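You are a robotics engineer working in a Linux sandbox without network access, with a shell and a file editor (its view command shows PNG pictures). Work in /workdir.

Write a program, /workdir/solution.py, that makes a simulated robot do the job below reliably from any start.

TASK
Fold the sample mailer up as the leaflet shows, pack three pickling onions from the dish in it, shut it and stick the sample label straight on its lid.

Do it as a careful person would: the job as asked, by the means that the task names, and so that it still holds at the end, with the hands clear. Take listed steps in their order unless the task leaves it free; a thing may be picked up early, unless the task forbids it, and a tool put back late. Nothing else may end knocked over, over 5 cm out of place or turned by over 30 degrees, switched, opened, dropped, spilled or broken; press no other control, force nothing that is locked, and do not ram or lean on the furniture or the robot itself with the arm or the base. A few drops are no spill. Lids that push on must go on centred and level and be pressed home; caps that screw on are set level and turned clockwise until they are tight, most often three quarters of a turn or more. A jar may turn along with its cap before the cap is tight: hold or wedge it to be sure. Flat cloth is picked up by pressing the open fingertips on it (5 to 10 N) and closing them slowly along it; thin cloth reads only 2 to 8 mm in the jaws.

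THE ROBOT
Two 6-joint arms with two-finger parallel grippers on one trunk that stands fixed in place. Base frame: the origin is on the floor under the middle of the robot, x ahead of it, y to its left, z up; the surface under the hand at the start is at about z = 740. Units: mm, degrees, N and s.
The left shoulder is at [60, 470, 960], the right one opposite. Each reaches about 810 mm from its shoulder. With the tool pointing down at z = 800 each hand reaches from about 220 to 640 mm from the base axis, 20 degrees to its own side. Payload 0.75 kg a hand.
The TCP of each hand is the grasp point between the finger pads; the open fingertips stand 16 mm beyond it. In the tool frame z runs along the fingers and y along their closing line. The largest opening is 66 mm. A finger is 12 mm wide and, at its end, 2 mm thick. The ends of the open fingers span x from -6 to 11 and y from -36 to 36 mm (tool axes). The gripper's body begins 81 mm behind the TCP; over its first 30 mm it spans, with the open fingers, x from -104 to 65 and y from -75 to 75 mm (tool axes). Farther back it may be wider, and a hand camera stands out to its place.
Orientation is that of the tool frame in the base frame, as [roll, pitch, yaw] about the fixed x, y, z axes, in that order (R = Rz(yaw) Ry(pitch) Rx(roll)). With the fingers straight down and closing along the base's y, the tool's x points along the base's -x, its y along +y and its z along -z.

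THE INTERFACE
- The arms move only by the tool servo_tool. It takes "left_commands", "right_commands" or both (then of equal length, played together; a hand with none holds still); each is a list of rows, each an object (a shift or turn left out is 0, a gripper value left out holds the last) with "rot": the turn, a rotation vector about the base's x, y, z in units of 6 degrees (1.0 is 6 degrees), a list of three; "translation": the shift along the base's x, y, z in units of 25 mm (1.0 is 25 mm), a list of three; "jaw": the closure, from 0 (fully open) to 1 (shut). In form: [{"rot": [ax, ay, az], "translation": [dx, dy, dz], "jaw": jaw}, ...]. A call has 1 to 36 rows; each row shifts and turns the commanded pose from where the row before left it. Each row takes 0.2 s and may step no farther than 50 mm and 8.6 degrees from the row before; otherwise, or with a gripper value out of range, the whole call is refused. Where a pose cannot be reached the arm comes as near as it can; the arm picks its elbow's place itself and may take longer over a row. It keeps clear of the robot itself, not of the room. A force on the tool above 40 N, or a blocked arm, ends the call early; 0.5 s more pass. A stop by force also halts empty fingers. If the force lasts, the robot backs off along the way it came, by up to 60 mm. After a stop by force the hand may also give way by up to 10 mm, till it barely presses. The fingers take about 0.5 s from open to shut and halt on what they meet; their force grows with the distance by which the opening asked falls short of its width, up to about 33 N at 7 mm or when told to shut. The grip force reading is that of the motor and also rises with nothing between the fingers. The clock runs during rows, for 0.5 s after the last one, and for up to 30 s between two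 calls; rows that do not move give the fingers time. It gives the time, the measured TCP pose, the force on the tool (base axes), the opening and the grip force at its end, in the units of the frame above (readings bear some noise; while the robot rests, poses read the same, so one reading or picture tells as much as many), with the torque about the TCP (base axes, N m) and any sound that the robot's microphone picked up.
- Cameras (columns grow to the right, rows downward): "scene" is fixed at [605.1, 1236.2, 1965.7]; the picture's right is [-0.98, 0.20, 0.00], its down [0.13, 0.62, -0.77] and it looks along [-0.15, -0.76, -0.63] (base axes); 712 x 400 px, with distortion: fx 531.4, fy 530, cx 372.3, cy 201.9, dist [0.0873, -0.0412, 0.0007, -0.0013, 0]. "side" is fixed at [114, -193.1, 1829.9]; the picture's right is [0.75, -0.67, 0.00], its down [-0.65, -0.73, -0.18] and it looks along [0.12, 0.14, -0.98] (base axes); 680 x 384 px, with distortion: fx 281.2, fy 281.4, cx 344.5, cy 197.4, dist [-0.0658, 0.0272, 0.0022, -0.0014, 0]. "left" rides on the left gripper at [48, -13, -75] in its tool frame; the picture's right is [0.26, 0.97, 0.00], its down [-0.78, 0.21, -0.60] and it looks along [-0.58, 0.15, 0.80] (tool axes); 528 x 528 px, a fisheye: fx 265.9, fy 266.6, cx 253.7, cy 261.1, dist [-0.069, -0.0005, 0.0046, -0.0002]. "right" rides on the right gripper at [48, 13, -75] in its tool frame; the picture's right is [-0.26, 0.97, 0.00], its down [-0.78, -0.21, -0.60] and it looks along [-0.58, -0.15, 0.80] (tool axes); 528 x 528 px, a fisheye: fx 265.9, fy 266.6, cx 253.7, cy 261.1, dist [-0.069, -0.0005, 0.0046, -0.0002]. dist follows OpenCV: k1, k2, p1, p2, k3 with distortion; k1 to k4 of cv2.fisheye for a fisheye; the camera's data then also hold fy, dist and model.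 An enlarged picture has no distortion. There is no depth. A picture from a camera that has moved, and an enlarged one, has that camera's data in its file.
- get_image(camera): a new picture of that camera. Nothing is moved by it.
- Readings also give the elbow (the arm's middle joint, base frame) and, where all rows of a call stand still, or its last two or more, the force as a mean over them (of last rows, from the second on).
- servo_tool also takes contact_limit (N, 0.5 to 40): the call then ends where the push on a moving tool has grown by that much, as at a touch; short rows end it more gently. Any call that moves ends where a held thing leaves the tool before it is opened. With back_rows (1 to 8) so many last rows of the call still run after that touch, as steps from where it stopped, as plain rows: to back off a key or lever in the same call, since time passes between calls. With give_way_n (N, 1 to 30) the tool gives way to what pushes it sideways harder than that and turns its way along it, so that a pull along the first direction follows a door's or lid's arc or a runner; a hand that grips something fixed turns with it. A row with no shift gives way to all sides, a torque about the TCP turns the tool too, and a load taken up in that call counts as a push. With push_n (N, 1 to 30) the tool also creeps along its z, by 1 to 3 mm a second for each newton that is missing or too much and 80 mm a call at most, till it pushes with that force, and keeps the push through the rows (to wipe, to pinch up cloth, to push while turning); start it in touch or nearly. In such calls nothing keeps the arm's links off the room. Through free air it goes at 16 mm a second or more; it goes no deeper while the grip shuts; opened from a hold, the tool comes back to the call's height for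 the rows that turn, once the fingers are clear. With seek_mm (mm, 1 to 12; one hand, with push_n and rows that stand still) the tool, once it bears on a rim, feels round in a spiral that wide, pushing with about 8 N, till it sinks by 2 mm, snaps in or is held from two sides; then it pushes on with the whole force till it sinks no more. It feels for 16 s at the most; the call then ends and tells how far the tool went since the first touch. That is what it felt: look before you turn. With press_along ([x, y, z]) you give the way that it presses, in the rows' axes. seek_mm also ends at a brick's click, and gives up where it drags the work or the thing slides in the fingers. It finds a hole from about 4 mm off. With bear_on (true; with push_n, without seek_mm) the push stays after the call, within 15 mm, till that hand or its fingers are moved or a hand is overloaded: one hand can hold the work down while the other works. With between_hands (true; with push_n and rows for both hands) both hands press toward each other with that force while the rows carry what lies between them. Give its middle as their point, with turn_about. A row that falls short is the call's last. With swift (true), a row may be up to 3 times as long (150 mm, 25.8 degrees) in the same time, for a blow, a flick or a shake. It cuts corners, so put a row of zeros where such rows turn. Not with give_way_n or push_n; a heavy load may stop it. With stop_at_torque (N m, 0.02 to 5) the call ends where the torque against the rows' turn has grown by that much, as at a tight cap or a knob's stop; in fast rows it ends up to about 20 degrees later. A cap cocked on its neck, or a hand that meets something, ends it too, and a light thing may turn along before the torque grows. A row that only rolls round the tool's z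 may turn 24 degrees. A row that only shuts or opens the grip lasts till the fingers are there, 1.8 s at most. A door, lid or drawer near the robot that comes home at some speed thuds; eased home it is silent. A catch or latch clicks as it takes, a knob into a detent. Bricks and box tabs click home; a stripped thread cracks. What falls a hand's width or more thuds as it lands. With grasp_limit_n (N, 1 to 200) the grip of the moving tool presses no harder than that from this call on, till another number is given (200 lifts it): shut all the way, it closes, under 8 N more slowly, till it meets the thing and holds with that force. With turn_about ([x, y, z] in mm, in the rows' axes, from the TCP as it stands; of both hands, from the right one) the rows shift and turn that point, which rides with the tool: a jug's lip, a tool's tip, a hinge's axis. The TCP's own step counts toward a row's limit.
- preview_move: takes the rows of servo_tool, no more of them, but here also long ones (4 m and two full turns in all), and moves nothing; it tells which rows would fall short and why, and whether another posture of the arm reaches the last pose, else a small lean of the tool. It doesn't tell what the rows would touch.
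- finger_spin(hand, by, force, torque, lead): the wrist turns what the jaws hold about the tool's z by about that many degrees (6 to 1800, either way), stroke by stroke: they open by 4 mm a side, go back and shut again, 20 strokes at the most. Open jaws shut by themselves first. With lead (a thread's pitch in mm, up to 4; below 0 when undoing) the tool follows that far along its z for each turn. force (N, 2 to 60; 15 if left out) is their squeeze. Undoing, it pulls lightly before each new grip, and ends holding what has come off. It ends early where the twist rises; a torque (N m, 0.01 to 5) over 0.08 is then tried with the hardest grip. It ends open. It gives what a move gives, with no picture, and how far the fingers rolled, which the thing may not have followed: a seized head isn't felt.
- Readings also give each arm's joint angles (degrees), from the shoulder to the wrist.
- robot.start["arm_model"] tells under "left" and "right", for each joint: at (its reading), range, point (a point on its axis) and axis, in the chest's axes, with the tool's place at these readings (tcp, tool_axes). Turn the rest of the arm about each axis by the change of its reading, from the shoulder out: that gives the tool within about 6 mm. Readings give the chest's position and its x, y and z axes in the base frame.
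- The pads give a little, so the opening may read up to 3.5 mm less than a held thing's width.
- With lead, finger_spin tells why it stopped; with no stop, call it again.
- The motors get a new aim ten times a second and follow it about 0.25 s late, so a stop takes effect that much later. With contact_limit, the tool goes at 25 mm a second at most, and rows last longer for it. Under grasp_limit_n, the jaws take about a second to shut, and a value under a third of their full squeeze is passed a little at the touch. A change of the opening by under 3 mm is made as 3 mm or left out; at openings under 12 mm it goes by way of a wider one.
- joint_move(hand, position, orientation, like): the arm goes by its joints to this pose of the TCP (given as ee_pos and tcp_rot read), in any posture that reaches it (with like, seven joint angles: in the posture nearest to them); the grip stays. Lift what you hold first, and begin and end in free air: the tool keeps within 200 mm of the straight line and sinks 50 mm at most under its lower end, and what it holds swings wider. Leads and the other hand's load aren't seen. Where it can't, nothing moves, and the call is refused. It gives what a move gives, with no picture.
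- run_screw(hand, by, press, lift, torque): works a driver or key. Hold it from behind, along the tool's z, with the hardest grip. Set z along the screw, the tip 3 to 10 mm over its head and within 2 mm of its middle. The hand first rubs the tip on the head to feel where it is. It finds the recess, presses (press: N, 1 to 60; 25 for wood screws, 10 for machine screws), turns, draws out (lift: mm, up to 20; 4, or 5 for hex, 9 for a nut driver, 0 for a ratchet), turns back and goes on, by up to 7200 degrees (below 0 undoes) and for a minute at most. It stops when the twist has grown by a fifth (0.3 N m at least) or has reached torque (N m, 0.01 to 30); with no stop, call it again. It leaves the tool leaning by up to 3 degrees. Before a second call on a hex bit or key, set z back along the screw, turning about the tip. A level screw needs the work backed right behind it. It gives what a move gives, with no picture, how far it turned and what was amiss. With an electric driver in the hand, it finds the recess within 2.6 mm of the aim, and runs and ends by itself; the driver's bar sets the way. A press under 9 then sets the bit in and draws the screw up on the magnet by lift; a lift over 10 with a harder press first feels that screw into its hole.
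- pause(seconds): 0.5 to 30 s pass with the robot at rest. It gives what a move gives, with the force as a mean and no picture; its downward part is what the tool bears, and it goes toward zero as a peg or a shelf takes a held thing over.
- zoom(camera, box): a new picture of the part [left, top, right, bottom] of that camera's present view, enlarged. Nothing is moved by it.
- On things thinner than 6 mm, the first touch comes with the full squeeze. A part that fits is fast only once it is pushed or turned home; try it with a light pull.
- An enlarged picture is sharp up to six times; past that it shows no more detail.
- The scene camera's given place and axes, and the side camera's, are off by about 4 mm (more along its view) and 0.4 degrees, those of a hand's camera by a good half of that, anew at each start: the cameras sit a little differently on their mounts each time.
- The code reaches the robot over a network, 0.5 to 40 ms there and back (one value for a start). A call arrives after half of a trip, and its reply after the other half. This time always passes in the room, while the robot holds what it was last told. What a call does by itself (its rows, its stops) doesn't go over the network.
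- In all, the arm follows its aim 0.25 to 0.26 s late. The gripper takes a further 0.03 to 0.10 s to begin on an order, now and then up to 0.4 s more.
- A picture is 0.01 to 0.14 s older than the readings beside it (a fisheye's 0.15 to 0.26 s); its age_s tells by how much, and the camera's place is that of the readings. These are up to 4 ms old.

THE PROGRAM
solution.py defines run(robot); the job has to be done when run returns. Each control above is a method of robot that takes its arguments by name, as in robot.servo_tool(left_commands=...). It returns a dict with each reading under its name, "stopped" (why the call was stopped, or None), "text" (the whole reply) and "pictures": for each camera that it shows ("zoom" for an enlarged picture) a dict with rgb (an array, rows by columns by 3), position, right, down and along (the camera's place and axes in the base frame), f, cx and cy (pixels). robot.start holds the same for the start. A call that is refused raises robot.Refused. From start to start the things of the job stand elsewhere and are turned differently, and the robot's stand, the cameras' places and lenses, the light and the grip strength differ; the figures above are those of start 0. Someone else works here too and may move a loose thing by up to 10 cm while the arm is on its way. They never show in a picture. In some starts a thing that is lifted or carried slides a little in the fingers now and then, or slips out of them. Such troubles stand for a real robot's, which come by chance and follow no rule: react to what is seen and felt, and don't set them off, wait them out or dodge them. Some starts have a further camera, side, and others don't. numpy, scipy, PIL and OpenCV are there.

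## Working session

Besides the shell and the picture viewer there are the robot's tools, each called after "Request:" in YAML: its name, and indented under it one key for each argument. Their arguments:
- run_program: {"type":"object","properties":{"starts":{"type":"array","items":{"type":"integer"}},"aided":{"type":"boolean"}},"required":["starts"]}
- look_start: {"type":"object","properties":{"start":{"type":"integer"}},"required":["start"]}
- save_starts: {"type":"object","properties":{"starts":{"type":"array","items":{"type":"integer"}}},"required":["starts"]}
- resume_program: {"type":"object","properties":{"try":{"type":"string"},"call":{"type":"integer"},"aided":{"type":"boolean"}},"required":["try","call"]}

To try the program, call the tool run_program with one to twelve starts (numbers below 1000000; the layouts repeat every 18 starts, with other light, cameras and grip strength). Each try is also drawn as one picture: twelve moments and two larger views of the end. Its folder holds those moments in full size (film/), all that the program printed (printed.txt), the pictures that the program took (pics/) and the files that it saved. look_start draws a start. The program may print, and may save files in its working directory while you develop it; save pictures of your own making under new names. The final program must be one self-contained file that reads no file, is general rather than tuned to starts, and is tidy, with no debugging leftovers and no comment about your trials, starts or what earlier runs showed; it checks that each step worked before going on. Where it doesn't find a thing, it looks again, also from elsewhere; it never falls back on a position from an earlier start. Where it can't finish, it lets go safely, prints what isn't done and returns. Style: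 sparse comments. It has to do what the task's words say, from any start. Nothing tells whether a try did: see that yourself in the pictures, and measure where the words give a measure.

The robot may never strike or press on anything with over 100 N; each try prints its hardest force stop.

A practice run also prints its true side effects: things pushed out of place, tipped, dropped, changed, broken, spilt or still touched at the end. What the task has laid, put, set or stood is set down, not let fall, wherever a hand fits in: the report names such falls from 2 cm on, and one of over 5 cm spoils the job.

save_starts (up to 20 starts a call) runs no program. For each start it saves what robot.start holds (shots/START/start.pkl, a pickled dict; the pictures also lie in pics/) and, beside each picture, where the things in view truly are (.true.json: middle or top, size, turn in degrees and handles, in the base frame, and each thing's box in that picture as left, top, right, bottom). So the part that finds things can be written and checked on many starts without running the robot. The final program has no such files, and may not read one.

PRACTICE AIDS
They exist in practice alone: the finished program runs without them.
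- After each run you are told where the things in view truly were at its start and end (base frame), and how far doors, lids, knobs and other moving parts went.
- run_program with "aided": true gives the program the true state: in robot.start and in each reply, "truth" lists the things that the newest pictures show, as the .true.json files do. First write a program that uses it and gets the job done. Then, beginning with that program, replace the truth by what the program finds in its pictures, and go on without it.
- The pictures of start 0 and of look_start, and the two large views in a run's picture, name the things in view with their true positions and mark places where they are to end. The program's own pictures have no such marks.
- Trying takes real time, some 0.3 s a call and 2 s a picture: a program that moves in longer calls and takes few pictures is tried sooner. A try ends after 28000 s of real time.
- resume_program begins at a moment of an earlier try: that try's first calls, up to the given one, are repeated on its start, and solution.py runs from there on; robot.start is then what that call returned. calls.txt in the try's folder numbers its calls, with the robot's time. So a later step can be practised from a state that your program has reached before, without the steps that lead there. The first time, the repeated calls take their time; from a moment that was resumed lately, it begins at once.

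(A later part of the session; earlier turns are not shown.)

```bash
cd /workdir; for n in 114 118 116; do echo "#### $n"; grep "^== .*side_wall\|^wide\|^pinch\|^drag\|^eased\|^off\|^ridge\|HEARD\|^look.*attempt" runs/122_start$n/log.txt | sed -n '/side_wall/,/pack_one/p' | sed 's/ at \[.*//; s/ f[0-9]* b[0-9]*//; s/^look.*sup//' | cut -c1-130 | head -48; done; grep -h "   brk" runs/11[7-9]_*/log.txt runs/12[01]*/log.txt | sed 's/ at \[.*//' | head -40
```

```text
#### 114
== 8 side_wallL
wide o90 t99 i42
pinch 22 o89 t88 i77
pinch 10 g14 o90 t70 i108
drag 10 [-2.   5.3 20. ] [-1.3 -2.2 -1.5] o90 t70 i109
drag 10 [ 0.3  0.7 19.8] [-1.1 -1.6 -1.1] o90 t70 i109
drag 10 [-2.7  4.8 21.2] [-1.5 -1.5 -0.8] o90 t70 i109
drag 10 [-2.4  5.4 19.7] [-1.2 -1.5 -0.3] o90 t69 i109
eased 26 o90 t69 i109
off o90 t69 i109
ridge [-2.9  1.1 21.6] o90 t70 i109
 437 front=86/nan~1 back=87/nan~0 outerL=90/90~2 topL=15/70~8 innerL=92/nan~8 frontearL=84/90
== 9 side_wallL
wide o87 t66 i79
pinch 21 o89 t76 i92
pinch 9 g22 o90 t72 i108
drag 9 [-0.5  5.2 16.5] [-3.   1.  -2.2] o90 t73 i107
drag 9 [-4.6  9.  23.4] [-2.9  1.1  1.7] o90 t74 i106
HEARD click, click
drag 9 [-6.4 11.3 28.5] [-2.8  1.3  4.8] o90 t80 i100
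eased 26 o90 t81 i98
off o90 t81 i98
ridge [ 1.6 -2.  16.8] o90 t92 i89
 417 front=86/nan~1 back=88/nan~0 outerL=89/90~2 topL=21/91~8 innerL=92/nan~8 frontearL=82/90
== 10 side_wallR
wide o90 t99 i44
pinch 24 o89 t96 i66
pinch 23 g19 o89 t94 i68
pinch 22 g18 o89 t92 i72
pinch 22 g17 o89 t91 i73
drag 20 [ 0.9  2.  18.2] [-3.8 -3.6  0.3] o89 t85 i81
drag 20 [-1.9  0.4 26.5] [-3.8 -3.4  4.2] o89 t85 i82
drag 20 [-7.8 -8.4 31.3] [-3.8 -3.3  8.2] o89 t84 i82
eased 26 o89 t86 i80
off o51 t57 i47
ridge [-2.2 -0.2 19.2] o80 t56 i66
 364 front=88/nan~1 back=88/nan~0 outerR=49/49~1 topR=78/56~5 innerR=27/46~6 topL=21/92 frontearL=82/90
== 11 side_wallR
wide o88 t81 i67
pinch 22 o89 t86 i79
pinch 12 g18 o90 t70 i105
pinch 12 g17 o90 t70 i107
drag 10 [ 1.9  1.3 14.8] [ 0.1 -2.5 -2.2] o90 t70 i109
drag 10 [-0.4 -1.4 19.4] [ 0.2 -2.5 -0.2] o90 t69 i109
drag 10 [-1.  -2.1 19.6] [-0.  -2.2  0.5] o90 t69 i109
drag 10 [-2.  -3.5 19.1] [ 0.1 -2.7 -0. ] o90 t69 i110
HEARD click, click
eased 26 o90 t81 i98
#### 118
== 6 side_wallL
wide o90 t99 i42
pinch 24 o89 t95 i67
pinch 18 g17 o89 t82 i86
pinch 15 g25 o89 t74 i98
pinch 14 g22 o89 t72 i101
drag 13 [-0.5  0.  24.1] [-0.8 -1.   1. ] o90 t71 i103
drag 13 [-5.2  5.6 27.9] [-0.7 -1.   4.9] o90 t71 i103
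drag 13 [-8.9  9.9 31.5] [-0.4 -0.5  7.6] o90 t71 i104
eased 26 o90 t70 i106
off o90 t70 i106
ridge [-1.9  0.9 19.7] o84 t54 i75
 425 front=85/nan~1 back=87/nan~0 outerL=50/51~1 topL=88/53~6 innerL=31/62~6
== 7 side_wallL
wide o87 t53 i79
pinch 21 o89 t53 i92
pinch 9 g22 o90 t53 i109
drag 9 [ 0.7  0.2 15.4] [-1.4 -1.4 -1.3] o90 t53 i109
drag 9 [-7.3  7.3 27.4] [-1.3 -1.3  2.2] o90 t53 i106
HEARD click, click
eased 26 o90 t53 i98
off o90 t53 i98
ridge [-3.4  1.1 21.2] o90 t53 i86
 434 front=88/nan~2 back=88/nan~0 outerL=91/90~2 topL=7/94~8 innerL=92/nan~8
== 8 side_wallR
wide o90 t100 i40
pinch 22 o89 t88 i77
pinch 19 g18 o89 t82 i86
pinch 9 g31 o90 t74 i107
drag 9 [ 4.1  5.8 18. ] [ 1.7 -0.5 -0.5] o90 t74 i106
drag 9 [-2.7 -5.7 22.1] [ 1.7 -0.5  3.4] o90 t75 i105
HEARD click, click
drag 9 [-3.8 -6.6 27.6] [ 1.7 -0.4  6.8] o90 t80 i100
eased 26 o90 t82 i97
off o90 t82 i97
ridge [ 0.5  1.7 15.7] o90 t85 i94
 266 front=88/nan~1 back=89/nan~0 outerR=89/90~1 topR=89/89~8 innerR=92/91~8 topL=7/93 innerL=92/86
 241 topL=7/93 innerL=92/87 backearL=84/90
 244 topL=7/93 innerL=92/87 backearL=84/90
 249 topL=7/93 innerL=92/87 backearL=84/90
 257 lid=-1/nan~3 tuck=79/nan~2 wingR=96/104~5 topL=7/93 innerL=92/87 backearL=84/90 wingL=93/93~2
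 329 lid=87/nan~2 wingR=96/103 topL=7/93 innerL=92/87
 395 wingR=96/103 topL=7/93 innerL=92/87
 395 wingR=96/102 topL=7/92
#### 116
== 6 side_wallL
wide o90 t99 i42
pinch 18 o89 t80 i90
pinch 13 g15 o90 t71 i104
pinch 9 g27 o90 t73 i107
HEARD click, click
drag 9 [ 2.1 -4.2 20. ] [-1.8  1.5 -2.1] o90 t80 i100
eased 26 o90 t82 i97
off o90 t82 i97
ridge [ 1.1 -2.2 19.2] o90 t92 i88
 325 front=87/nan~2 back=88/nan~0 outerL=85/90~1 topL=-1/92~8 innerL=92/nan~8
== 7 side_wallR
wide o90 t99 i45
pinch 23 o89 t90 i74
pinch 20 g15 o89 t83 i84
pinch 9 g25 o90 t71 i109
drag 9 [ 3.1  0.6 17.7] [ 1.2  1.4 -1.6] o90 t77 i104
HEARD click, click
drag 9 [-2.5 -6.2 22.7] [1.2 1.4 0.9] o90 t80 i100
eased 26 o90 t81 i98
off o90 t81 i98
ridge [-0.8  1.3 17.6] o90 t90 i89
 188 front=89/nan~8 back=89/nan~1 outerR=88/90~1 topR=88/92~8 innerR=77/88~8 topL=-1/93
 194 innerR=77/88 topL=0/92 backearL=84/90
 190 innerR=77/88 topL=0/92 innerL=93/88
 195 innerR=77/88 topL=0/92 innerL=93/88 backearL=83/90
 262 lid=1/nan~2 tuck=77/78~3 innerR=77/88 wingR=110/104~8 topL=0/92 innerL=93/88 backearL=83/90 wingL=110/91~8
 206 lid=91/nan~4 innerR=77/88 wingR=110/102 topL=0/92 innerL=93/88
 280 innerR=77/88 wingR=110/102 topL=0/92 innerL=93/88 wingL=110/91
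 251 innerR=77/88 wingR=110/100 topL=0/92 innerL=93/88 wingL=110/91
```

```bash
cd /workdir; grep -v "touch\|^saved" runs/122_start108/log.txt | cut -c1-190 | head -90
```

```text
changed 0.0000
calib [284.6  24.5 -59.2] 2274.9 3.6 (288.0, 24.0, 741.0, -59.0, 0) [ 0.2 -0.7  0.5  0.9 -0.1 -0.1 -0.1  3.7  1.4 -0.1 -0.1  0. ] [-1.1 -0.3  0.   3.3  1.6  3.3  1.6 -1.2 -2.2  0.2 -0.3  0. 
onions [array([438.8, 291.4, 763. ]), array([288.2, 309.9, 763. ]), array([364.2, 298.1, 763. ])]
label [ 309.  -436.7   27. ] 0.7
look1 survey [284  25 -59] err [-3.6  0.8 -0.1] sup 551
== 1 raise_back
bring back [295.  -26.6 -90. ] [ 8.  38.4  4. ]
look2 confirm [285  25 -59] err [-3.1  0.6 -0.1] sup 497
look3 bring [300 -34 -94] err [-4.7  0.6  0.2] sup 704
bring back [295.  -26.6 -90. ] [ 8.  38.4  4. ]
look4 confirm [301 -36 -94] err [-3.8 -0.7  0.2] sup 585
    edge err [ 5.4 -0.2 -0.1] w 66.1 g 1.1 [305, -35, 742, -94, 0] 
    seat err [ 2.2 -1.9  0.3] w 58.1 g 2.1 [305, -35, 742, -94, 0] 
    top 47 True err [ 6.7 -1.5 -0.6] w 47.9 g 3.0 [305, -35, 742, -93, 0] wingR=30
look5 lift_back [302 -35 -94] err [-2.8 -0.2 -0.5] sup 574 wingR=11/11~1
look6 confirm [300 -33 -93] err [-3.  -0.2 -0.3] sup 602
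first b103 l4 w0 w13 at [303, -33, -93] l:rail-wingL -2
look7 lift_back [300 -32 -93] err [-3.1  0.6 -0.2] sup 532 back=45/45~0
look8 confirm [297 -30 -93] err [-3.8 -0.7 -0.2] sup 569
over w10 backearR0 l4 b45 at [301, -30, -93] 
look9 attempt [295 -27 -93] err [-4.  -0.2  0.1] sup 517 back=59/nan~0 backearR=-1/nan~2 backearL=-1/0~2
== 2 raise_front
bring front [380.  -28.6 -90. ] [ 8.  29.6  4. ]
look10 confirm [295 -27 -93] err [-4.   0.1  0. ] sup 500
look11 bring [387 -26 -90] err [-3.9  0.6  0. ] sup 607
bring front [380.  -28.6 -90. ] [ 8.  29.6  4. ]
look12 confirm [388 -27 -90] err [-3.4 -0.4 -0.1] sup 572
look13 rock [388 -27 -90] err [-5.5 -0.4 -0.1] sup 508 back=38/53~0 tilt=14/15~1
under f0 b53 at [394, -27, -90] 
released f0 b53 at [393, -27, -90] r:table 12
pressed f10 b53 frontearR18 at [393, -27, -90] r:table 9
look14 lift_front [390 -29 -91] err [-3.2 -1.5 -0.6] sup 482 front=13/10~2 back=49/53~0 frontearR=19/18~5
STOP stopped in row 20 (left hand): the force on the tool passed its limit 
bear 162 152.5 31.7
over f151 b52 frontearR-38 at [396, -25, -91] 
look15 attempt [391 -23 -91] err [-3.9 -0.2 -0.4] sup 591 front=97/nan~5 back=51/nan~0 frontearR=-5/-16~8 frontearL=-33/-19~4
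== 3 square_back
bring front [380.  -28.6 -90. ] [ 8.  29.6  4. ]
look16 confirm [391 -24 -91] err [-3.7 -0.9 -0.5] sup 573 frontearR=-5/-16 frontearL=-33/-19
look17 bring [376 -27 -90] err [-3.2 -0.1  0.2] sup 590 frontearR=-5/-16 frontearL=-33/-19
bring front [380.  -28.6 -90. ] [ 8.  29.6  4. ]
look18 confirm [375 -28 -90] err [-3.6 -1.   0.2] sup 507 frontearL=-33/-19
bear 171 154.0 31.8
over w-6 backearR-45 l-0 b52 at [380, -28, -90] 
look19 attempt [375 -27 -90] err [-4.2 -0.3 -0.6] sup 433 back=87/nan~0 backearR=-22/nan~2 frontearR=-5/-16 wingR=-1/-1~3 backearL=-23/nan~1 frontearL=-33/-19
== 4 earsL
bring earsL [380.  -40.9 -90. ] [ 8.  29.1  4. ]
look20 confirm [375 -28 -90] err [-3.8 -1.1 -0.6] sup 390 front=97/75 frontearR=-5/-16
frontearL frontearL168 f74 b86 at [382, -23, -89] l:lump-wingL 10 r:cam-lid 12
look21 ear [378 -24 -90] err [-3.9 -0.9 -0.6] sup 353 front=97/73~3 frontearR=-5/-17 frontearL=-0/92~1
backearL backearL161 f73 b79 at [382, -23, -89] l:cam-frontearL 7
look22 ear [378 -24 -90] err [-3.8 -1.5 -0.6] sup 354 front=97/73 back=78/79~0 frontearR=-5/-17 backearL=87/87~2 frontearL=-0/92
look23 attempt [377 -26 -90] err [-3.4  0.3  0.3] sup 477 front=97/nan~4 back=78/nan~0 frontearR=-4/-16 backearL=88/nan~2 frontearL=-1/nan~2
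== 5 earsL
bring earsL [380.  -40.9 -90. ] [ 8.  29.1  4. ]
look24 confirm [376 -27 -90] err [-3.6 -0.8  0.3] sup 402 front=97/73 frontearR=-4/-16 frontearL=-1/92
frontearL frontearL168 f73 b79 at [381, -25, -90] 
look25 ear [377 -25 -90] err [-3.8 -0.4  0.3] sup 346 front=99/73~3 frontearR=-4/-16 frontearL=-0/96~1
look26 attempt [376 -27 -90] err [-3.2  0.1  0.1] sup 486 front=100/nan~7 back=78/nan~0 frontearR=-3/-16 backearL=85/nan~2 frontearL=-1/nan~2
== 6 earsL
bring earsL [380.  -40.9 -90. ] [ 8.  29.1  4. ]
look27 confirm [375 -29 -90] err [-3.9 -1.5  0.2] sup 414 front=100/73 frontearR=-3/-16 frontearL=-1/96
frontearL frontearL168 f73 b79 at [380, -26, -90] 
look28 ear [376 -27 -90] err [-3.8 -0.9  0.2] sup 355 front=104/73~4 frontearR=-3/-16 frontearL=-1/99~2
look29 attempt [375 -28 -90] err [-2.9  0.7 -0.1] sup 487 front=105/nan~6 back=78/nan~0 frontearR=-2/-16 backearL=85/nan~2 frontearL=-1/nan~2
GAVE UP it did not hold fold>attempt
look30 withdraw [374 -30 -90] err [-4.3 -0.7  0. ] sup 554 frontearR=-1/-16
TIMES 614 cpu 41 {'servo_tool': (282, 425), 'get_image': (82, 75), 'zoom': (64, 44), 'pause': (5, 9)}
END t 518.2
  label end [ 1.  -0.2 -1.8] 16.1 [(array([408.3, -58.9,  75. ]), 27, 0, [814.0, 816.0])] 
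{'at': (378.0, -29.0, 741.0, -90.0, 0), 'tilt': 0, 'wingL': 0.2, 'backearL': 87.0, 'innerR': -0.0, 'innerL': 0.1, 'topL': -0.1, 'frontearR': -16.5, 'topR': 0.8, 'outerL': 0.0, 'outerR': 0.1,
```

```bash
cd /workdir; grep -v "touch\|^saved\|^swept" runs/122_start114/log.txt | sed -n '/pack_one/,$p' | cut -c1-210 | head -90
```

```text
== 12 pack_one
bring box [372. -34. -90.] [8. 8. 4.]
onions [array([244.1, 265.1, 763. ]), array([279.4, 332.7, 763. ]), array([313.3, 401.4, 763. ])]
onion [244.1 265.1 763. ] [245.3 267.  763. ] [[308.0, 400.0, 763.0], [278.0, 330.0, 765.0], [240.0, 264.0, 764.0]]
grip 39.0 6.7 [-3.9 -1.1 -2.1]
look59 put [368 -36 -90] err [ 2.4  1.5 -0.2] sup 279 topR=70/92 topL=21/92
set [-0.6  1.7 -2.3]  at [366, -38, -90] 
packed [array([-56.6,  14.2,  23. ])]
look60 attempt [368 -34 -91] err [2.7 1.4 0.1] sup 371 topR=70/92 topL=21/92
== 13 pack_one
bring box [372. -34. -90.] [8. 8. 4.]
onions [array([278.6, 332.1, 763. ]), array([312.3, 400.4, 763. ])]
onion [278.6 332.1 763. ] [279.1 332.9 763. ] [[383.0, 18.0, 763.0], [278.0, 330.0, 765.0], [308.0, 400.0, 763.0]]
grip 38.6 6.4 [-0.   1.1 -1.6]
look61 put [367 -33 -91] err [2.3 1.6 0.2] sup 233 topR=70/92 topL=21/92
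set [ 0.1 -3.5  2.9]  at [365, -35, -91] 
packed [array([54.1, 20. , 23. ]), array([-53.1,  14.4,  23. ])]
look62 attempt [368 -34 -91] err [2.8 2.4 0.2] sup 366 topR=71/92 topL=21/92
== 14 pack_one
bring box [372. -34. -90.] [8. 8. 4.]
onions [array([312.5, 400.1, 763. ])]
onion [312.5 400.1 763. ] [314.6 398.4 763. ] [[382.0, 18.0, 763.0], [380.0, -88.0, 764.0], [308.0, 400.0, 763.0]]
grip 40.2 7.9 [ 0.3 -0.9  0.2]
look63 put [367 -34 -91] err [2.2 1.7 0.3] sup 262 topR=71/92 topL=21/92
set [-0.8  0.2  0.6]  at [365, -36, -91] 
packed [array([53.2, 20.1, 23. ]), array([-54. ,  14.6,  23. ]), array([  2.4, -37.1,  23. ])]
look64 attempt [367 -34 -91] err [2.4 2.1 0.2] sup 387 topR=71/92 topL=21/92
== 15 fold_flaps
bring box [372. -34. -90.] [8. 8. 4.]
look65 confirm [367 -34 -91] err [2.5 2.  0.2] sup 467 topR=70/92 topL=21/92
squeezed 22.2 w2 w3 t16 l9 b91 at [361, -35, -99] r:rail-tuck 8
left w2 w3 t6 l-1 b91 at [358, -39, -93] 
look66 crease_lid [360 -37 -93] err [ 2.2  1.7 -0.1] sup 309 tuck=16/6~4 topR=70/92 topL=20/92
STOP stopped in row 10 (right hand): the held thing left the tool; the comm
squeezed 21.4 w2 w3 t150 l1 b91 at [368, -37, -91] 
left w1 w3 t79 l-1 b90 at [373, -37, -88] 
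look67 crease_lid [376 -35 -88] err [ 2.7  2.  -0.5] sup 435 tuck=77/79~1 topR=70/92 topL=20/92
squeezed 0.0 w1 w6 t79 l-1 b90 at [357, -33, -94] r:rail-wingR 10
left w2 w6 t79 l-1 b90 at [357, -35, -93] 
look68 fold_wing [360 -34 -93] err [ 3.4  1.1 -0.2] sup 396 topR=70/92 wingR=6/6~2 topL=20/92
squeezed 0.8 w4 w7 t79 l-1 b90 at [348, -23, -101] r:rail-wingR 11
left w1 w7 t79 l-1 b90 at [357, -35, -93] 
look69 fold_wing [360 -35 -93] err [3.4 0.4 0.2] sup 387 topR=70/92 wingR=8/7~2 topL=21/92
squeezed 0.8 w4 w7 t79 l-1 b90 at [349, -24, -101] r:rail-wingR 12
left w1 w7 t79 l-0 b90 at [358, -35, -93] 
look70 fold_wing [361 -34 -93] err [3.5 0.8 0.1] sup 411 topR=69/92 wingR=7/7~1 topL=21/92 frontearL=84/90
TROUBLE a wing of the lid won't fold fold_flaps>crease_lid>fold_wing
look71 withdraw [362 -33 -93] err [3.  1.8 0.2] sup 492 lid=0/-0~3 tuck=78/79~1 topR=69/92 wingR=7/7~2 topL=21/92 frontearL=84/90 wingL=1/1~5
look72 attempt [245  18 -96] err [2.5 2.1 0. ] sup 162 lid=3/2~2 tuck=78/79~4 wingR=6/7~2 topL=21/92 wingL=-1/1~2
== 16 fold_flaps
bring box [372. -34. -90.] [8. 8. 4.]
look73 confirm [245  18 -96] err [1.9 1.8 0.3] sup 143 topL=21/92 frontearL=83/90
look74 bring [372 -39 -91] err [ 3.3  2.  -0. ] sup 369 topR=69/92 topL=21/91 frontearL=83/90
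bring box [372. -34. -90.] [8. 8. 4.]
look75 confirm [372 -39 -91] err [ 3.4  1.9 -0. ] sup 484 topR=69/92 topL=21/91
squeezed 6.6 w1 w172 t82 l2 b91 at [375, -38, -91] 
squeezed 7.4 w172 w172 t82 l0 b90 at [377, -37, -91] 
left w92 w172 t82 l0 b90 at [377, -36, -92] 
left w92 w104 t82 l0 b90 at [378, -35, -92] 
look76 attempt [380 -33 -92] err [2.3 2.4 0.2] sup 389 lid=0/nan~3 tuck=81/nan~2 topR=69/92 wingR=110/104~8 topL=22/91 wingL=101/92~5
== 17 lower_lid
bring shut [380. -34. -90.] [ 8. 10.  4.]
look77 confirm [380 -33 -92] err [2.5 2.  0.4] sup 441 topR=69/92 wingR=110/104 topL=22/91 wingL=101/92
down l0 t113 b90 f90 w92 w104 at [378, -35, -92] 
arc 0 [-1.9 -1.5  1.1] l3 t115 b90 f90 w92 w104 at [383, -34, -92] 
arc 15 [1.6 4.  4.6] l12 t115 b91 f90 w92 w104 at [384, -36, -93] 
arc 30 [1.7 5.7 8.5] l25 t113 b91 f90 w92 w103 at [383, -37, -93] 
arc 45 [-0.4  3.5  8.6] l40 t114 b91 f90 w92 w103 at [384, -36, -93] 
arc 56 [-2.4 -0.3  3.5] l55 t112 b91 f90 w92 w103 at [384, -35, -93] 
arc 66 [-3.  -0.8  4.3] l64 t107 b91 f90 w92 w103 at [385, -35, -93] 
arc 68 [-2.3  3.2  7.5] l63 t106 b91 f90 w92 w103 at [384, -36, -93] 
arc 72 [-1.7  6.7 10.2] l63 t105 b91 f89 w92 w103 at [383, -36, -93] 
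arc 82 [-4.5 15.1 21.2] l65 t105 b91 f89 w92 w105 at [382, -36, -93] 
TROUBLE the lid is blocked lower_lid>shut
look78 withdraw [381 -37 -94] err [ 1.7  0.9 -0.6] sup 393 lid=45/47~1 topR=69/92 wingR=110/103 topL=22/91 wingL=101/92
look79 attempt [381 -37 -94] err [ 3.2  2.1 -0.6] sup 394 lid=40/nan~1 topR=69/92 wingR=110/103 topL=22/91 frontearL=83/90 wingL=101/91
== 18 lower_lid
bring shut [380. -34. -90.] [ 8. 10.  4.]
look80 confirm [381 -38 -94] err [ 3.1  1.  -0.6] sup 348 topR=69/92 wingR=111/103 topL=22/91 wingL=101/91
down l51 t88 b91 f90 w91 w103 at [389, -38, -93] 
arc 39 [-2.1 -2.3  0.4] l48 t89 b91 f90 w91 w103 at [393, -39, -93] 
arc 45 [-1.9 -0.5  1.6] l52 t87 b91 f90 w91 w103 at [395, -39, -93] 
arc 56 [-0.8  0.4  1.8] l62 t84 b91 f90 w91 w103 at [396, -38, -93] 
arc 66 [-1.1  0.1  1.5] l70 t82 b91 f90 w91 w103 at [396, -38, -93] 
arc 68 [-1.   2.8  3.5] l70 t81 b91 f90 w91 w103 at [396, -39, -93] 
arc 72 [-0.1  4.3  4.8] l73 t81 b91 f90 w91 w103 at [395, -39, -93] 
arc 82 [-0.5  5.5  3.5] l82 t72 b91 f90 w91 w96 at [394, -39, -93] 
arc 91 [-2.6  6.8  9.7] l86 t52 b91 f91 w91 w92 at [395, -37, -93] 
arc 95 [-4.   7.5 14.6] l87 t46 b91 f91 w91 w92 at [396, -36, -93] 
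look81 attempt [391 -64 -86] err [ 3.1  1.  -0.4] sup 295 lid=49/nan~1 tuck=90/69 topR=69/92 wingR=111/92 topL=21/91 wingL=101/91
```

```bash
cd /workdir; grep -v "touch\|^saved" runs/122_start114/log.txt | sed -n '/15 fold_flaps/,/17 lower_lid/p' | grep -v "^look" | cut -c1-150 | head -70; for d in runs/122_start*; do echo -n "$d "; grep "^packed" $d/log.txt | tail -1; echo; done | grep packed; cat src/c_model.py | head -60
```

```text
== 15 fold_flaps
bring box [372. -34. -90.] [8. 8. 4.]
swept [ 1.1  0.4 -0.3] [0.3 1.9 1.4] w0 w3 t10 l2 at [367, -34, -93] 
swept [ 3.2 -1.9 -0.2] [1.2 4.2 2.6] w0 w3 t14 l6 at [368, -34, -96] 
swept [ 3.6 -2.6 -0.5] [1.8 6.1 9.5] w0 w3 t19 l7 at [369, -35, -96] 
swept [ 4.  -5.1 -2.1] [2.2 9.6 9.1] w2 w3 t16 l12 at [370, -35, -97] 
swept [ 4.2 -7.2 -2.3] [ 4.5 12.7 12.2] w2 w3 t14 l12 at [368, -35, -98] 
swept [ 4.8 -7.9 -2.3] [ 4.7 12.   6.3] w3 w3 t10 l12 at [365, -35, -99] 
squeezed 22.2 w2 w3 t16 l9 b91 at [361, -35, -99] r:rail-tuck 8
left w2 w3 t6 l-1 b91 at [358, -39, -93] 
swept [ 0.8 -0.1 -0.2] [-0.   0.8  1.7] w2 w3 t14 l2 at [367, -34, -94] 
swept [ 2.6 -1.5 -0.2] [0.6 4.1 2.9] w2 w3 t18 l5 at [367, -34, -96] 
swept [ 3.4 -2.4 -0.9] [2.5 8.9 9.8] w2 w3 t20 l7 at [367, -34, -97] 
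swept [ 1.6 -1.5 -1.6] [-1.8  3.   7. ] w2 w3 t57 l7 at [368, -33, -97] 
swept [ 0.8 -0.5 -1.5] [-2.   1.3  4.9] w2 w3 t102 l5 at [369, -33, -96] 
swept [ 0.4  0.8 -0.9] [-3.5 -0.   5.4] w2 w3 t130 l2 at [369, -35, -93] 
STOP stopped in row 10 (right hand): the held thing left the tool; the comm
squeezed 21.4 w2 w3 t150 l1 b91 at [368, -37, -91] 
left w1 w3 t79 l-1 b90 at [373, -37, -88] 
swept [-1.5  2.   0.8] [-0.5  0.3 -0. ] w1 w11 t79 l-1 at [370, -34, -91] 
swept [-1.5  1.8  0.8] [ 0.4  0.4 -0.9] w1 w17 t79 l-1 at [363, -29, -95] 
swept [-2.9  3.4  1.2] [ 2.9  2.7 -0.7] w2 w19 t79 l-2 at [360, -24, -98] 
swept [-2.9  1.9  0.8] [ 5.9  5.1 -1.4] w4 w18 t79 l-2 at [355, -21, -100] 
swept [-3.  -0.4 -0.5] [ 5.7  4.8 -2.2] w6 w17 t79 l-2 at [351, -20, -102] 
swept [-1.3 -2.3 -0.7] [ 5.5  4.4 -1.9] w6 w11 t79 l-2 at [349, -22, -102] 
squeezed 0.0 w1 w6 t79 l-1 b90 at [357, -33, -94] r:rail-wingR 10
left w2 w6 t79 l-1 b90 at [357, -35, -93] 
swept [ 0.2 -2.1  1.7] [-0.4  0.4  0.8] w2 w16 t79 l-1 at [360, -31, -95] 
swept [ 0.  -1.6  2.1] [1.  1.5 0.5] w4 w18 t79 l-2 at [352, -24, -100] 
swept [-2.8  1.3  2.2] [ 3.9  4.4 -0.6] w6 w22 t79 l-2 at [353, -18, -102] 
swept [-3.6  1.5  1.9] [ 6.7  5.5 -1.5] w10 w22 t79 l-2 at [349, -13, -106] 
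swept [-2.4 -1.6  1.1] [ 4.9  6.5 -0.6] w12 w16 t79 l-2 at [343, -12, -108] 
swept [-1.7 -2.   0.8] [ 5.2  6.7 -1. ] w11 w14 t79 l-2 at [343, -13, -108] 
squeezed 0.8 w4 w7 t79 l-1 b90 at [348, -23, -101] r:rail-wingR 11
left w1 w7 t79 l-1 b90 at [357, -35, -93] 
swept [ 0.8 -1.6  2.9] [-0.3  1.   0.5] w1 w15 t79 l-1 at [360, -31, -95] 
swept [ 0.3 -0.9  2.9] [-0.2  1.7  0.3] w3 w18 t79 l-2 at [353, -25, -100] 
swept [-1.5  1.7  3.2] [ 3.4  3.4 -0. ] w6 w22 t79 l-2 at [353, -19, -102] 
swept [-2.7  2.7  3.5] [ 5.   5.9 -1.7] w10 w20 t79 l-1 at [350, -13, -106] 
swept [-1.3 -0.2  2.3] [ 5.2  5.6 -0.6] w12 w16 t79 l-2 at [344, -12, -108] 
swept [-0.5 -1.1  2.3] [ 5.7  6.4 -1. ] w11 w13 t79 l-1 at [344, -13, -108] 
squeezed 0.8 w4 w7 t79 l-1 b90 at [349, -24, -101] r:rail-wingR 12
left w1 w7 t79 l-0 b90 at [358, -35, -93] 
TROUBLE a wing of the lid won't fold fold_flaps>crease_lid>fold_wing
== 16 fold_flaps
bring box [372. -34. -90.] [8. 8. 4.]
bring box [372. -34. -90.] [8. 8. 4.]
swept [-0.6  0.8  3.9] [-0.4  1.8  1.4] w1 w16 t82 l2 at [372, -39, -92] 
swept [-0.6  0.9  4.3] [2.6 3.6 1.3] w1 w22 t82 l2 at [367, -35, -96] 
swept [-2.5  2.3  4. ] [6.  5.8 0.3] w1 w33 t82 l2 at [367, -32, -96] 
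swept [-2.7  2.5  4.2] [ 5.4  5.3 -0.6] w1 w60 t82 l2 at [367, -32, -96] 
swept [-3.4  2.8  3.9] [ 2.   2.5 -1.8] w1 w106 t82 l2 at [372, -35, -92] 
swept [-3.5  2.8  4.1] [ 2.1  2.7 -1.7] w1 w133 t82 l2 at [373, -36, -91] 
squeezed 6.6 w1 w172 t82 l2 b91 at [375, -38, -91] 
swept [-2.3  2.6  1. ] [-1.   2.3  2.5] w15 w172 t82 l0 at [375, -39, -88] 
swept [-3.3  3.9  1.6] [-1.4  2.5  2.9] w22 w172 t82 l-0 at [370, -42, -84] 
swept [-4.6  5.6  1.5] [0.2 4.4 2.8] w40 w172 t82 l-0 at [371, -44, -84] 
swept [-4.7  4.6  0.2] [2.  4.7 2.2] w69 w172 t82 l-1 at [371, -45, -85] 
swept [-0.9 -0.4  0. ] [2.3 5.1 1.8] w109 w172 t82 l-0 at [378, -40, -90] 
swept [-0.2 -0.6  0.4] [2.3 5.1 1.9] w131 w172 t82 l-0 at [380, -38, -92] 
squeezed 7.4 w172 w172 t82 l0 b90 at [377, -37, -91] 
left w92 w172 t82 l0 b90 at [377, -36, -92] 
left w92 w104 t82 l0 b90 at [378, -35, -92] 
== 17 lower_lid
runs/122_start109 packed [array([52.6, 22.7, 23. ]), array([-55.3,  20.1,  23. ]), array([ -3.5, -28.2,  23. ])]
runs/122_start114 packed [array([53.2, 20.1, 23. ]), array([-54. ,  14.6,  23. ]), array([  2.4, -37.1,  23. ])]
runs/122_start115 packed [array([48.7, 14.5, 23. ]), array([-52.4,  20.5,  23. ]), array([ -1.3, -32.8,  23. ])]
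runs/122_start116 packed [array([53.5, 23.6, 23. ]), array([-46.5,  17.3,  23. ]), array([  6.8, -35.1,  23. ])]
runs/122_start118 packed [array([53.7, 23.9, 23. ]), array([-51.8,  18. ,  23. ]), array([  1.9, -29.6,  23. ])]
runs/122_start120 packed [array([50.6, 19.3, 23. ]), array([  0.5, -32.7,  23. ]), array([-65.1,  32.9,  23. ])]
runs/122_start122 packed [array([ -3.1, -31. ,  23. ]), array([47.3, 24.9, 23. ]), array([-51.2,  17.5,  23. ])]

CARD = 3.0


def blank_panels():
    """Panels of the flat blank: parent, a point on the crease, the way out, outline."""
    def both(half):
        return half + [(-u, v) for u, v in half[::-1]]

    notch = [(10 * cos(a), -121.4 + 10 * sin(a)) for a in (0, 30, 60, 89)]
    panels = {
        "base": (None, (0, 0), (0, 1), both([(98.3, -56.5), (98.3, 56.5)])),
        "front": ("base", (0, -56.5), (0, -1), both(notch[::-1] + [(95, -121.4), (95, -56.5)])),
        "back": ("base", (0, 56.5), (0, 1), both([(95, 56.5), (95, 121.4)])),
        "lid": ("back", (0, 121.4), (0, 1), both([(87.3, 121.4), (87.3, 231.2)])),
        "tuck": ("lid", (0, 231.2), (0, 1), both(
            [(82.3, 231.2), (82.3, 268), (80.3, 277), (76, 283), (70, 287.5), (62, 289.3)])),
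    }
    ear = [(95, 58.8), (143.5, 58.8), (147, 62), (147, 103), (123.5, 117.6), (95, 119)]
    wing = [(87.3, 123), (101.7, 126.7), (113.3, 133.7), (123.3, 143), (135, 156.3),
            (142.5, 170), (142.5, 203.5), (87.3, 223.3)]
    for s, side in ((1, "R"), (-1, "L")):
        for name, parent, u, outline in (
                ("outer", "base", 98.3, [(98.3, -57.7), (163.2, -57.7), (163.2, 57.7), (98.3, 57.7)]),
                ("top", "outer" + side, 163.2, [(163.2, -54), (170.1, -53.6), (170.1, 53.6), (163.2, 54)]),
                ("inner", "top" + side, 170.1, [(170.1, -53.6), (234.3, -50.7), (234.3, 50.7), (170.1, 53.6)]),
                ("backear", "back", 95, ear),
                ("frontear", "front", 95, [(a, -b) for a, b in ear[::-1]]),
                ("wing", "lid", 87.3, wing)):
            panels[name + side] = (parent, (s * u, 0), (s, 0), [(s * a, b) for a, b in outline[::s]])
    return panels


PANELS = blank_panels()
CREASES = list(PANELS)[1:]


def hinge(at, out, angle):
    c, s, d, p = cos(angle), sin(angle), vec(*out, 0), vec(*at, 0)
    R = np.eye(3) + (c - 1) * (np.outer(d, d) + np.outer(Z, Z)) + s * (np.outer(Z, d) - np.outer(d, Z))
    return pose(R, p - R @ p)


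def panel_frames(angles):
    """Where each panel lies in the mailer's frame (u right, v back, w up). "tilt" lifts all before the back wall."""
    tilt = angles.get("tilt", 0)
    frames = {"base": pose(p=(0, 0, CARD / 2)) @ hinge((0, 56.5), (0, -1), tilt)}
    for name in CREASES:
        parent, at, out, _ = PANELS[name]
        frames[name] = frames[parent] @ hinge(at, out, angles.get(name, 0) + tilt * (name == "back"))
    return frames


def in_outline(name, q, margin=0.0):
    mask = OUTLINE_DEPTH[name]
    i = np.clip(np.rint(q[..., 1] + 130).astype(int), 0, mask.shape[0] - 1)
    j = np.clip(np.rint(q[..., 0] + 245).astype(int), 0, mask.shape[1] - 1)
    return mask[i, j] > margin
```

```bash
cd /workdir; cat lk.py; python3 lk.py runs/122_start108 scene,side,left,right 15; cat src/d_fit.py
```

```text
import pickle,sys,cv2,numpy as np
d=sys.argv[1];ims=[]
for n in sys.argv[3:]:
    k=pickle.load(open(f'{d}/looks/{n}.pkl','rb'))
    for s in k['shots']:
        if s['src'] in sys.argv[2].split(','):
            im=cv2.imdecode(s['rgb'],1)[...,::-1];im=cv2.resize(im,(int(im.shape[1]*400/im.shape[0]),400));im=np.ascontiguousarray(im);cv2.putText(im,f"{n} {s['src']}",(5,18),0,.6,(0,255,255),1);ims.append(im)
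rows=[];row=[];W=1500
for im in ims:
    if sum(i.shape[1] for i in row)+im.shape[1]>W: rows.append(row);row=[]
    row.append(im)
rows.append(row)
out=np.zeros((400*len(rows),max(sum(i.shape[1] for i in r) for r in rows),3),np.uint8)
for j,r in enumerate(rows):
    h=np.hstack(r);out[400*j:400*j+400,:h.shape[1]]=h
cv2.imwrite('v/a.png',out)

class Shot(View):
    """A view prepared for finding card in it, with what is known of its camera's error."""

    def __init__(self, picture, source=None, sigma=(0.7, 0.2)):
        super().__init__(picture)
        self.given, self.source, self.sigma = self.T, source, np.repeat(sigma, 3)
        self.state = source.state() if source else None
        self.place()
        self.balance()

    def place(self):
        """Puts the camera where the calibration of its source says."""
        self.start, self.pivot, self.basis = self.given, self.given[:3, 3], None
        if self.source:
            self.start, self.pivot, self.basis = self.source.camera(self.given, self.state)
        self.T, self.error = self.start, np.zeros(6)

    def table_colour(self):
        grid = np.mgrid[190:620:8, -480:480:8, TABLE:TABLE + 1].reshape(3, -1).T
        uv = self.project(grid)
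        seen = sample(self.rgb, uv[None])[0][self.inside(uv)]
        if len(seen) < 30:
            seen = self.rgb[::8, ::8].reshape(-1, 3)
        return np.maximum(np.median(seen[seen[:, 2] >= np.percentile(seen[:, 2], 97) * 0.75], 0), 1)

    def balance(self):
        white = self.source.white if self.source and self.source.white is not None else self.table_colour()
        self.colour = c = cv2.GaussianBlur(self.rgb.astype(np.float32), (0, 0), 0.7) / np.float32(white)
        self.light = c.mean(2)
        self.warm = c[..., 0] - c[..., 2]
        soft = cv2.GaussianBlur(c, (0, 0), 0.8)
        self.ratio = 2 * (soft[..., 0] - soft[..., 2]) / (soft[..., 0] + soft[..., 2] + 0.08)
        self.card = np.clip((self.ratio - 0.2) / 0.16, 0, 1)
        self.clear = (1 - self.card) * np.clip((self.light - 0.33) / 0.12, 0, 1)
        self.hue = (soft[..., 1] - soft[..., 2]) / np.maximum(soft[..., 0] - soft[..., 2], 0.05)

    def moved(self, error):
        R = from_rotvec(error[3:])
        return pose(R, self.pivot + error[:3] - R @ self.pivot) @ self.start


class Mailer:
    """Where the mailer stands and how far each crease is folded."""

    def __init__(self, x, y, yaw, angles=None):
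        self.place = vec(x, y, yaw)
        self.angles = dict.fromkeys(CREASES + ["tilt"], 0.0)
        self.angles.update(angles or {})

    def copy(self):
        return Mailer(*self.place, self.angles)

    @property
    def T(self):
        return pose(turn(Z, self.place[2]), (*self.place[:2], TABLE))

    def frames(self):
        T = self.T
        return np.array([T @ F for F in panel_frames(self.angles).values()])

    def points(self):
        return np.vstack([apply(F, P) for F, P in zip(self.frames(), PANEL_GRID)])


def first_hit(frames, origin, points, skip):
    """For each line of sight, the nearest panel crossed and how far along (1 is at the point)."""
    near, which = np.full(len(points), np.inf), np.full(len(points), -1)
    for k, name in enumerate(PANELS):
        to_panel = inv(frames[k])
        o = apply(to_panel, origin)
        d = apply(to_panel, points) - o
        t = -o[2] / np.where(np.abs(d[:, 2]) < 1e-9, 1e-9, d[:, 2])
        hit = (t > 0) & (t < near) & (skip != k) & in_outline(name, o + d * t[:, None])
        near[hit], which[hit] = t[hit], k
    return near, which


def visible_edges(shot, frames):
    """Model edges in view: panel, point on it, pixel, pixel normal, whether on the outline."""
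    eye = shot.T[:3, 3]
    facing = np.einsum("ki,ki->k", frames[:, :3, 2], eye - frames[:, :3, 3])
    F = frames[EDGE_PANEL]
    local = EDGE_AT + np.outer(np.sign(facing)[EDGE_PANEL] * CARD / 2, Z)
    crease = EDGE_BEYOND >= 0
    local[crease] += EDGE_OUT[crease] * 1.0
    P = np.einsum("kij,kj->ki", F[:, :3, :3], local) + F[:, :3, 3]
    out = np.einsum("kij,kj->ki", F[:, :3, :3], EDGE_OUT)
    along = np.cross(F[:, :3, 2], out)
    uv = shot.project(P)
    t = shot.project(P + along * 0.5) - uv
    n = np.column_stack([t[:, 1], -t[:, 0]]) / (np.linalg.norm(t, axis=1)[:, None] + 1e-9)
    spread = np.einsum("ki,ki->k", n, shot.project(P + out) - uv)
    n *= np.sign(spread)[:, None]
    distance = np.linalg.norm(P - eye, axis=1)
    near, _ = first_hit(frames, eye, P - out * 2, EDGE_PANEL)
    ok = shot.inside(uv, 6) & ((1 - near) * distance < 4) & (np.abs(spread) > 0.1)
    ok &= np.abs(facing[EDGE_PANEL]) / distance > 0.12
    beside = eye + shot.rays(uv + n * 5) * distance[:, None]
    near, behind = first_hit(frames, eye, beside, EDGE_PANEL)
    near2, _ = first_hit(frames, eye, eye + shot.rays(uv + n * 2.5) * distance[:, None], EDGE_PANEL)
    outline = (behind < 0) & ~np.isfinite(near2)
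    bent = np.einsum("ki,ki->k", F[:, :3, 2], frames[behind][:, :3, 2]) < 0.9
    gap = np.abs(np.einsum("ki,ki->k", frames[behind][:, :3, 2], P - frames[behind][:, :3, 3]))
    inner = (behind >= 0) & ((gap > 7) | (crease & bent & (behind == EDGE_BEYOND)))
    outline &= ~crease | (np.einsum("ki,ki->k", F[:, :3, 2], frames[EDGE_BEYOND][:, :3, 2]) < 0.9)
    ok &= outline | inner
    return EDGE_PANEL[ok], local[ok], uv[ok], n[ok], outline[ok]


def find_edges(shot, uv, n, outline, reach):
    """How far along each normal the edge shows in the picture, and how surely."""
    d = np.arange(-reach - 7, reach + 8)
    side = np.column_stack([-n[:, 1], n[:, 0]])
    line = uv[:, None] + n[:, None] * d[None, :, None]
    valid = shot.inside(line, 1)
    stack = np.dstack([shot.card, shot.clear, shot.warm, np.log(shot.colour[..., 0] + 0.05)])
    profile = sum(sample(stack, line + side[:, None] * k) for k in (-1.5, 0, 1.5)) / 3
    card, clear, warm, red = np.moveaxis(profile, -1, 0)

    def window(a, first, last):
        return sum(np.roll(a, -k, 1) for k in range(first, last + 1)) / (last - first + 1)

    fall = (np.roll(warm, 1, 1) - np.roll(warm, -1, 1)) / (window(warm, -4, -2).clip(0.03) + 0.02)
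    rim = window(card * valid, -4, -2) * window(clear * valid, 3, 5) * np.clip(fall, 0, 1) / 0.4
    step = np.abs(np.roll(red, 1, 1) - np.roll(red, -1, 1))
    fold = window(card * valid, -5, -2) * window(card * valid, 2, 5) * np.clip(step / 0.16, 0, 1.5) * 0.7
    score = np.where(outline[:, None], rim, fold)[:, 6:-6]
    d = d[6:-6]
    best = np.argmax(np.minimum(score[:, 1:-1], 1) * (1 - 0.5 * (d[1:-1] / (reach + 1.0)) ** 2)
                     + 0.01 * score[:, 1:-1], 1) + 1
    k = np.arange(len(uv))
    for _ in range(2):
        best = np.clip(best + np.argmax([score[k, best + j] for j in (-1, 0, 1)], 0) - 1, 1, len(d) - 2)
    a, b, c = score[k, best - 1], score[k, best], score[k, best + 1]
    shift = np.clip(0.5 * (c - a) / np.maximum(2 * b - a - c, 1e-6), -0.5, 0.5)
    weight = np.clip((b - 0.25) / 0.35, 0, 1) * np.where(outline, 1, 0.5)
    return d[best] + shift, weight


def fit(mailer, shots, place_sigma=(5, 5, 2), free=None, reaches=(24, 14, 8, 4, 3), learn=False):
    """Moves the model and the cameras till the edges match. free: crease -> doubt in degrees."""
    free = free or {}
    names = list(free)
    count = 3 + len(names)
    prior = np.r_[mailer.place, [mailer.angles[c] for c in names], np.zeros(6 * len(shots))]
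    sigma = np.concatenate([place_sigma, list(free.values())] + [s.sigma for s in shots])
    spread = np.diag(sigma ** 2.0)
    bases = {}
    for i, shot in enumerate(shots):
        if shot.source:
            B = bases.setdefault(shot.source, np.zeros((len(sigma), shot.basis.shape[1])))
            B[count + 6 * i:count + 6 * i + 6] = shot.basis
    for source, B in bases.items():
        spread += B @ source.spread @ B.T
    stiffness = np.linalg.inv(spread)
    x = np.concatenate([prior[:count]] + [s.error for s in shots])

    def model(x):
        return Mailer(*x[:3], {**mailer.angles, **dict(zip(names, x[3:count]))})

    def world(frames, panel, local):
        F = frames[panel]
        return np.einsum("kij,kj->ki", F[:, :3, :3], local) + F[:, :3, 3]

    for reach in reaches:
        frames = model(x).frames()
        nudged = [model(x + 0.05 * e).frames() for e in np.eye(len(x))[:count]]
        rows = []
        for i, shot in enumerate(shots):
            mine = slice(count + 6 * i, count + 6 * i + 6)
            shot.T = shot.moved(x[mine])
            panel, local, uv, n, outline = visible_edges(shot, frames)
            shot.matches = None
            if not len(uv):
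                continue
            d, w = find_edges(shot, uv, n, outline, reach)
            J = np.zeros((len(uv), len(x)))
            for j in range(count):
                J[:, j] = np.sum(n * (shot.project(world(nudged[j], panel, local)) - uv), 1) / 0.05
            P = world(frames, panel, local)
            for j, e in enumerate(np.eye(6)):
                J[:, mine.start + j] = np.sum(n * (shot.project(P, shot.moved(x[mine] + 0.05 * e)) - uv), 1) / 0.05
            shot.matches = (uv, n, d, w, outline, panel)
            rows.append((J, d, w))
        if not rows:
            break
        J, d, w = (np.concatenate(a) for a in zip(*rows))
        step = np.zeros(len(x))
        for scale in (0.6, 0.4, 0.25, 0.25):
            scale = max(reach * scale, 1.0)
            W = w / (1 + ((d - J @ step) / scale) ** 2) ** 2 / (9 + 2 * scale ** 2)
            H = J.T @ (J * W[:, None]) + stiffness
            step = np.linalg.solve(H, J.T @ (W * d) + stiffness @ (prior - x))
        x = x + step
    found = model(x)
    found.doubt = dict(zip(["x", "y", "yaw"] + names, np.sqrt(np.diag(np.linalg.inv(H))))) if rows else {}
    found.support = float(np.sum(w * (np.abs(d - J @ step) < 1.5))) if rows else 0.0
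    found.cost = float((x - prior) @ stiffness @ (x - prior))
    for i, shot in enumerate(shots):
        shot.error = x[count + 6 * i:count + 6 * i + 6]
        shot.T = shot.moved(shot.error)
    if learn and rows:
        for source, B in bases.items():
            gain = source.spread @ B.T @ stiffness
            source.errors = source.errors + gain @ (x - prior)
            source.spread = source.spread - gain @ (spread - np.linalg.inv(H)) @ gain.T
    return found



def panel_grid(step):
    grid = np.mgrid[-240:240:step, -125:295:step, 0:1].reshape(3, -1).T.astype(float)
    return [grid[in_outline(name, grid, 2)] for name in PANELS]


PANEL_GRID = panel_grid(16)


def search(mailer, shots, reach, turns):
    """The place, within reach of the present one, at which most of the model falls on card."""
    best = mailer.copy()
    points = np.vstack([apply(F, P) for F, P in zip(panel_frames(mailer.angles).values(), PANEL_GRID)])
    for step, span, yaws in ((20, reach, turns), (5, 15, np.arange(-6, 7, 2))):
        shifts = np.mgrid[-span:span + 1:step, -span:span + 1:step, 0:1].reshape(3, -1).T
        scores = []
        for yaw in yaws:
            P = apply(Mailer(*best.place + (0, 0, yaw)).T, points) + shifts[:, None]
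            score = -0.01 * (np.linalg.norm(shifts, axis=1) + abs(yaw))
            for shot in shots:
                uv = shot.project(P)
                score = score + np.sum(sample(shot.card - shot.clear, uv) * shot.inside(uv), 1)
            scores.append(score)
        i, j = np.unravel_index(np.argmax(scores), np.shape(scores))
        best.place = best.place + (*shifts[j, :2], yaws[i])
    return best


def agreement(mailer, shots, reach=2):
    """How well the pictures bear out the model: its outline filled, and its edges."""
    frames, total = mailer.frames(), 0.0
    for shot in shots:
        mask = np.zeros(shot.card.shape, np.uint8)
        for k, (_, _, _, outline) in enumerate(PANELS.values()):
            corners = np.c_[outline, np.zeros(len(outline))]
            rim = np.linspace(corners, np.roll(corners, -1, 0), 4, endpoint=False, axis=1).reshape(-1, 3)
            cv2.fillPoly(mask, [np.rint(shot.project(apply(frames[k], rim)) * 8).astype(np.int32)], 1, shift=3)
        scale = np.linalg.norm(shot.T[:3, 3] - frames[0][:3, 3]) / shot.f[0]
        total += np.sum((shot.card - shot.clear)[mask > 0]) * scale ** 2 / 60
        _, _, uv, n, outline = visible_edges(shot, frames)
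        if len(uv):
            seen = sample(np.maximum(shot.card, shot.clear), np.stack([uv - 3 * n, uv + 3 * n])).min(0)
            total += np.sum(find_edges(shot, uv, n, outline, reach)[1] - 0.3 * seen * np.where(outline, 1, 0.5))
    return total
```

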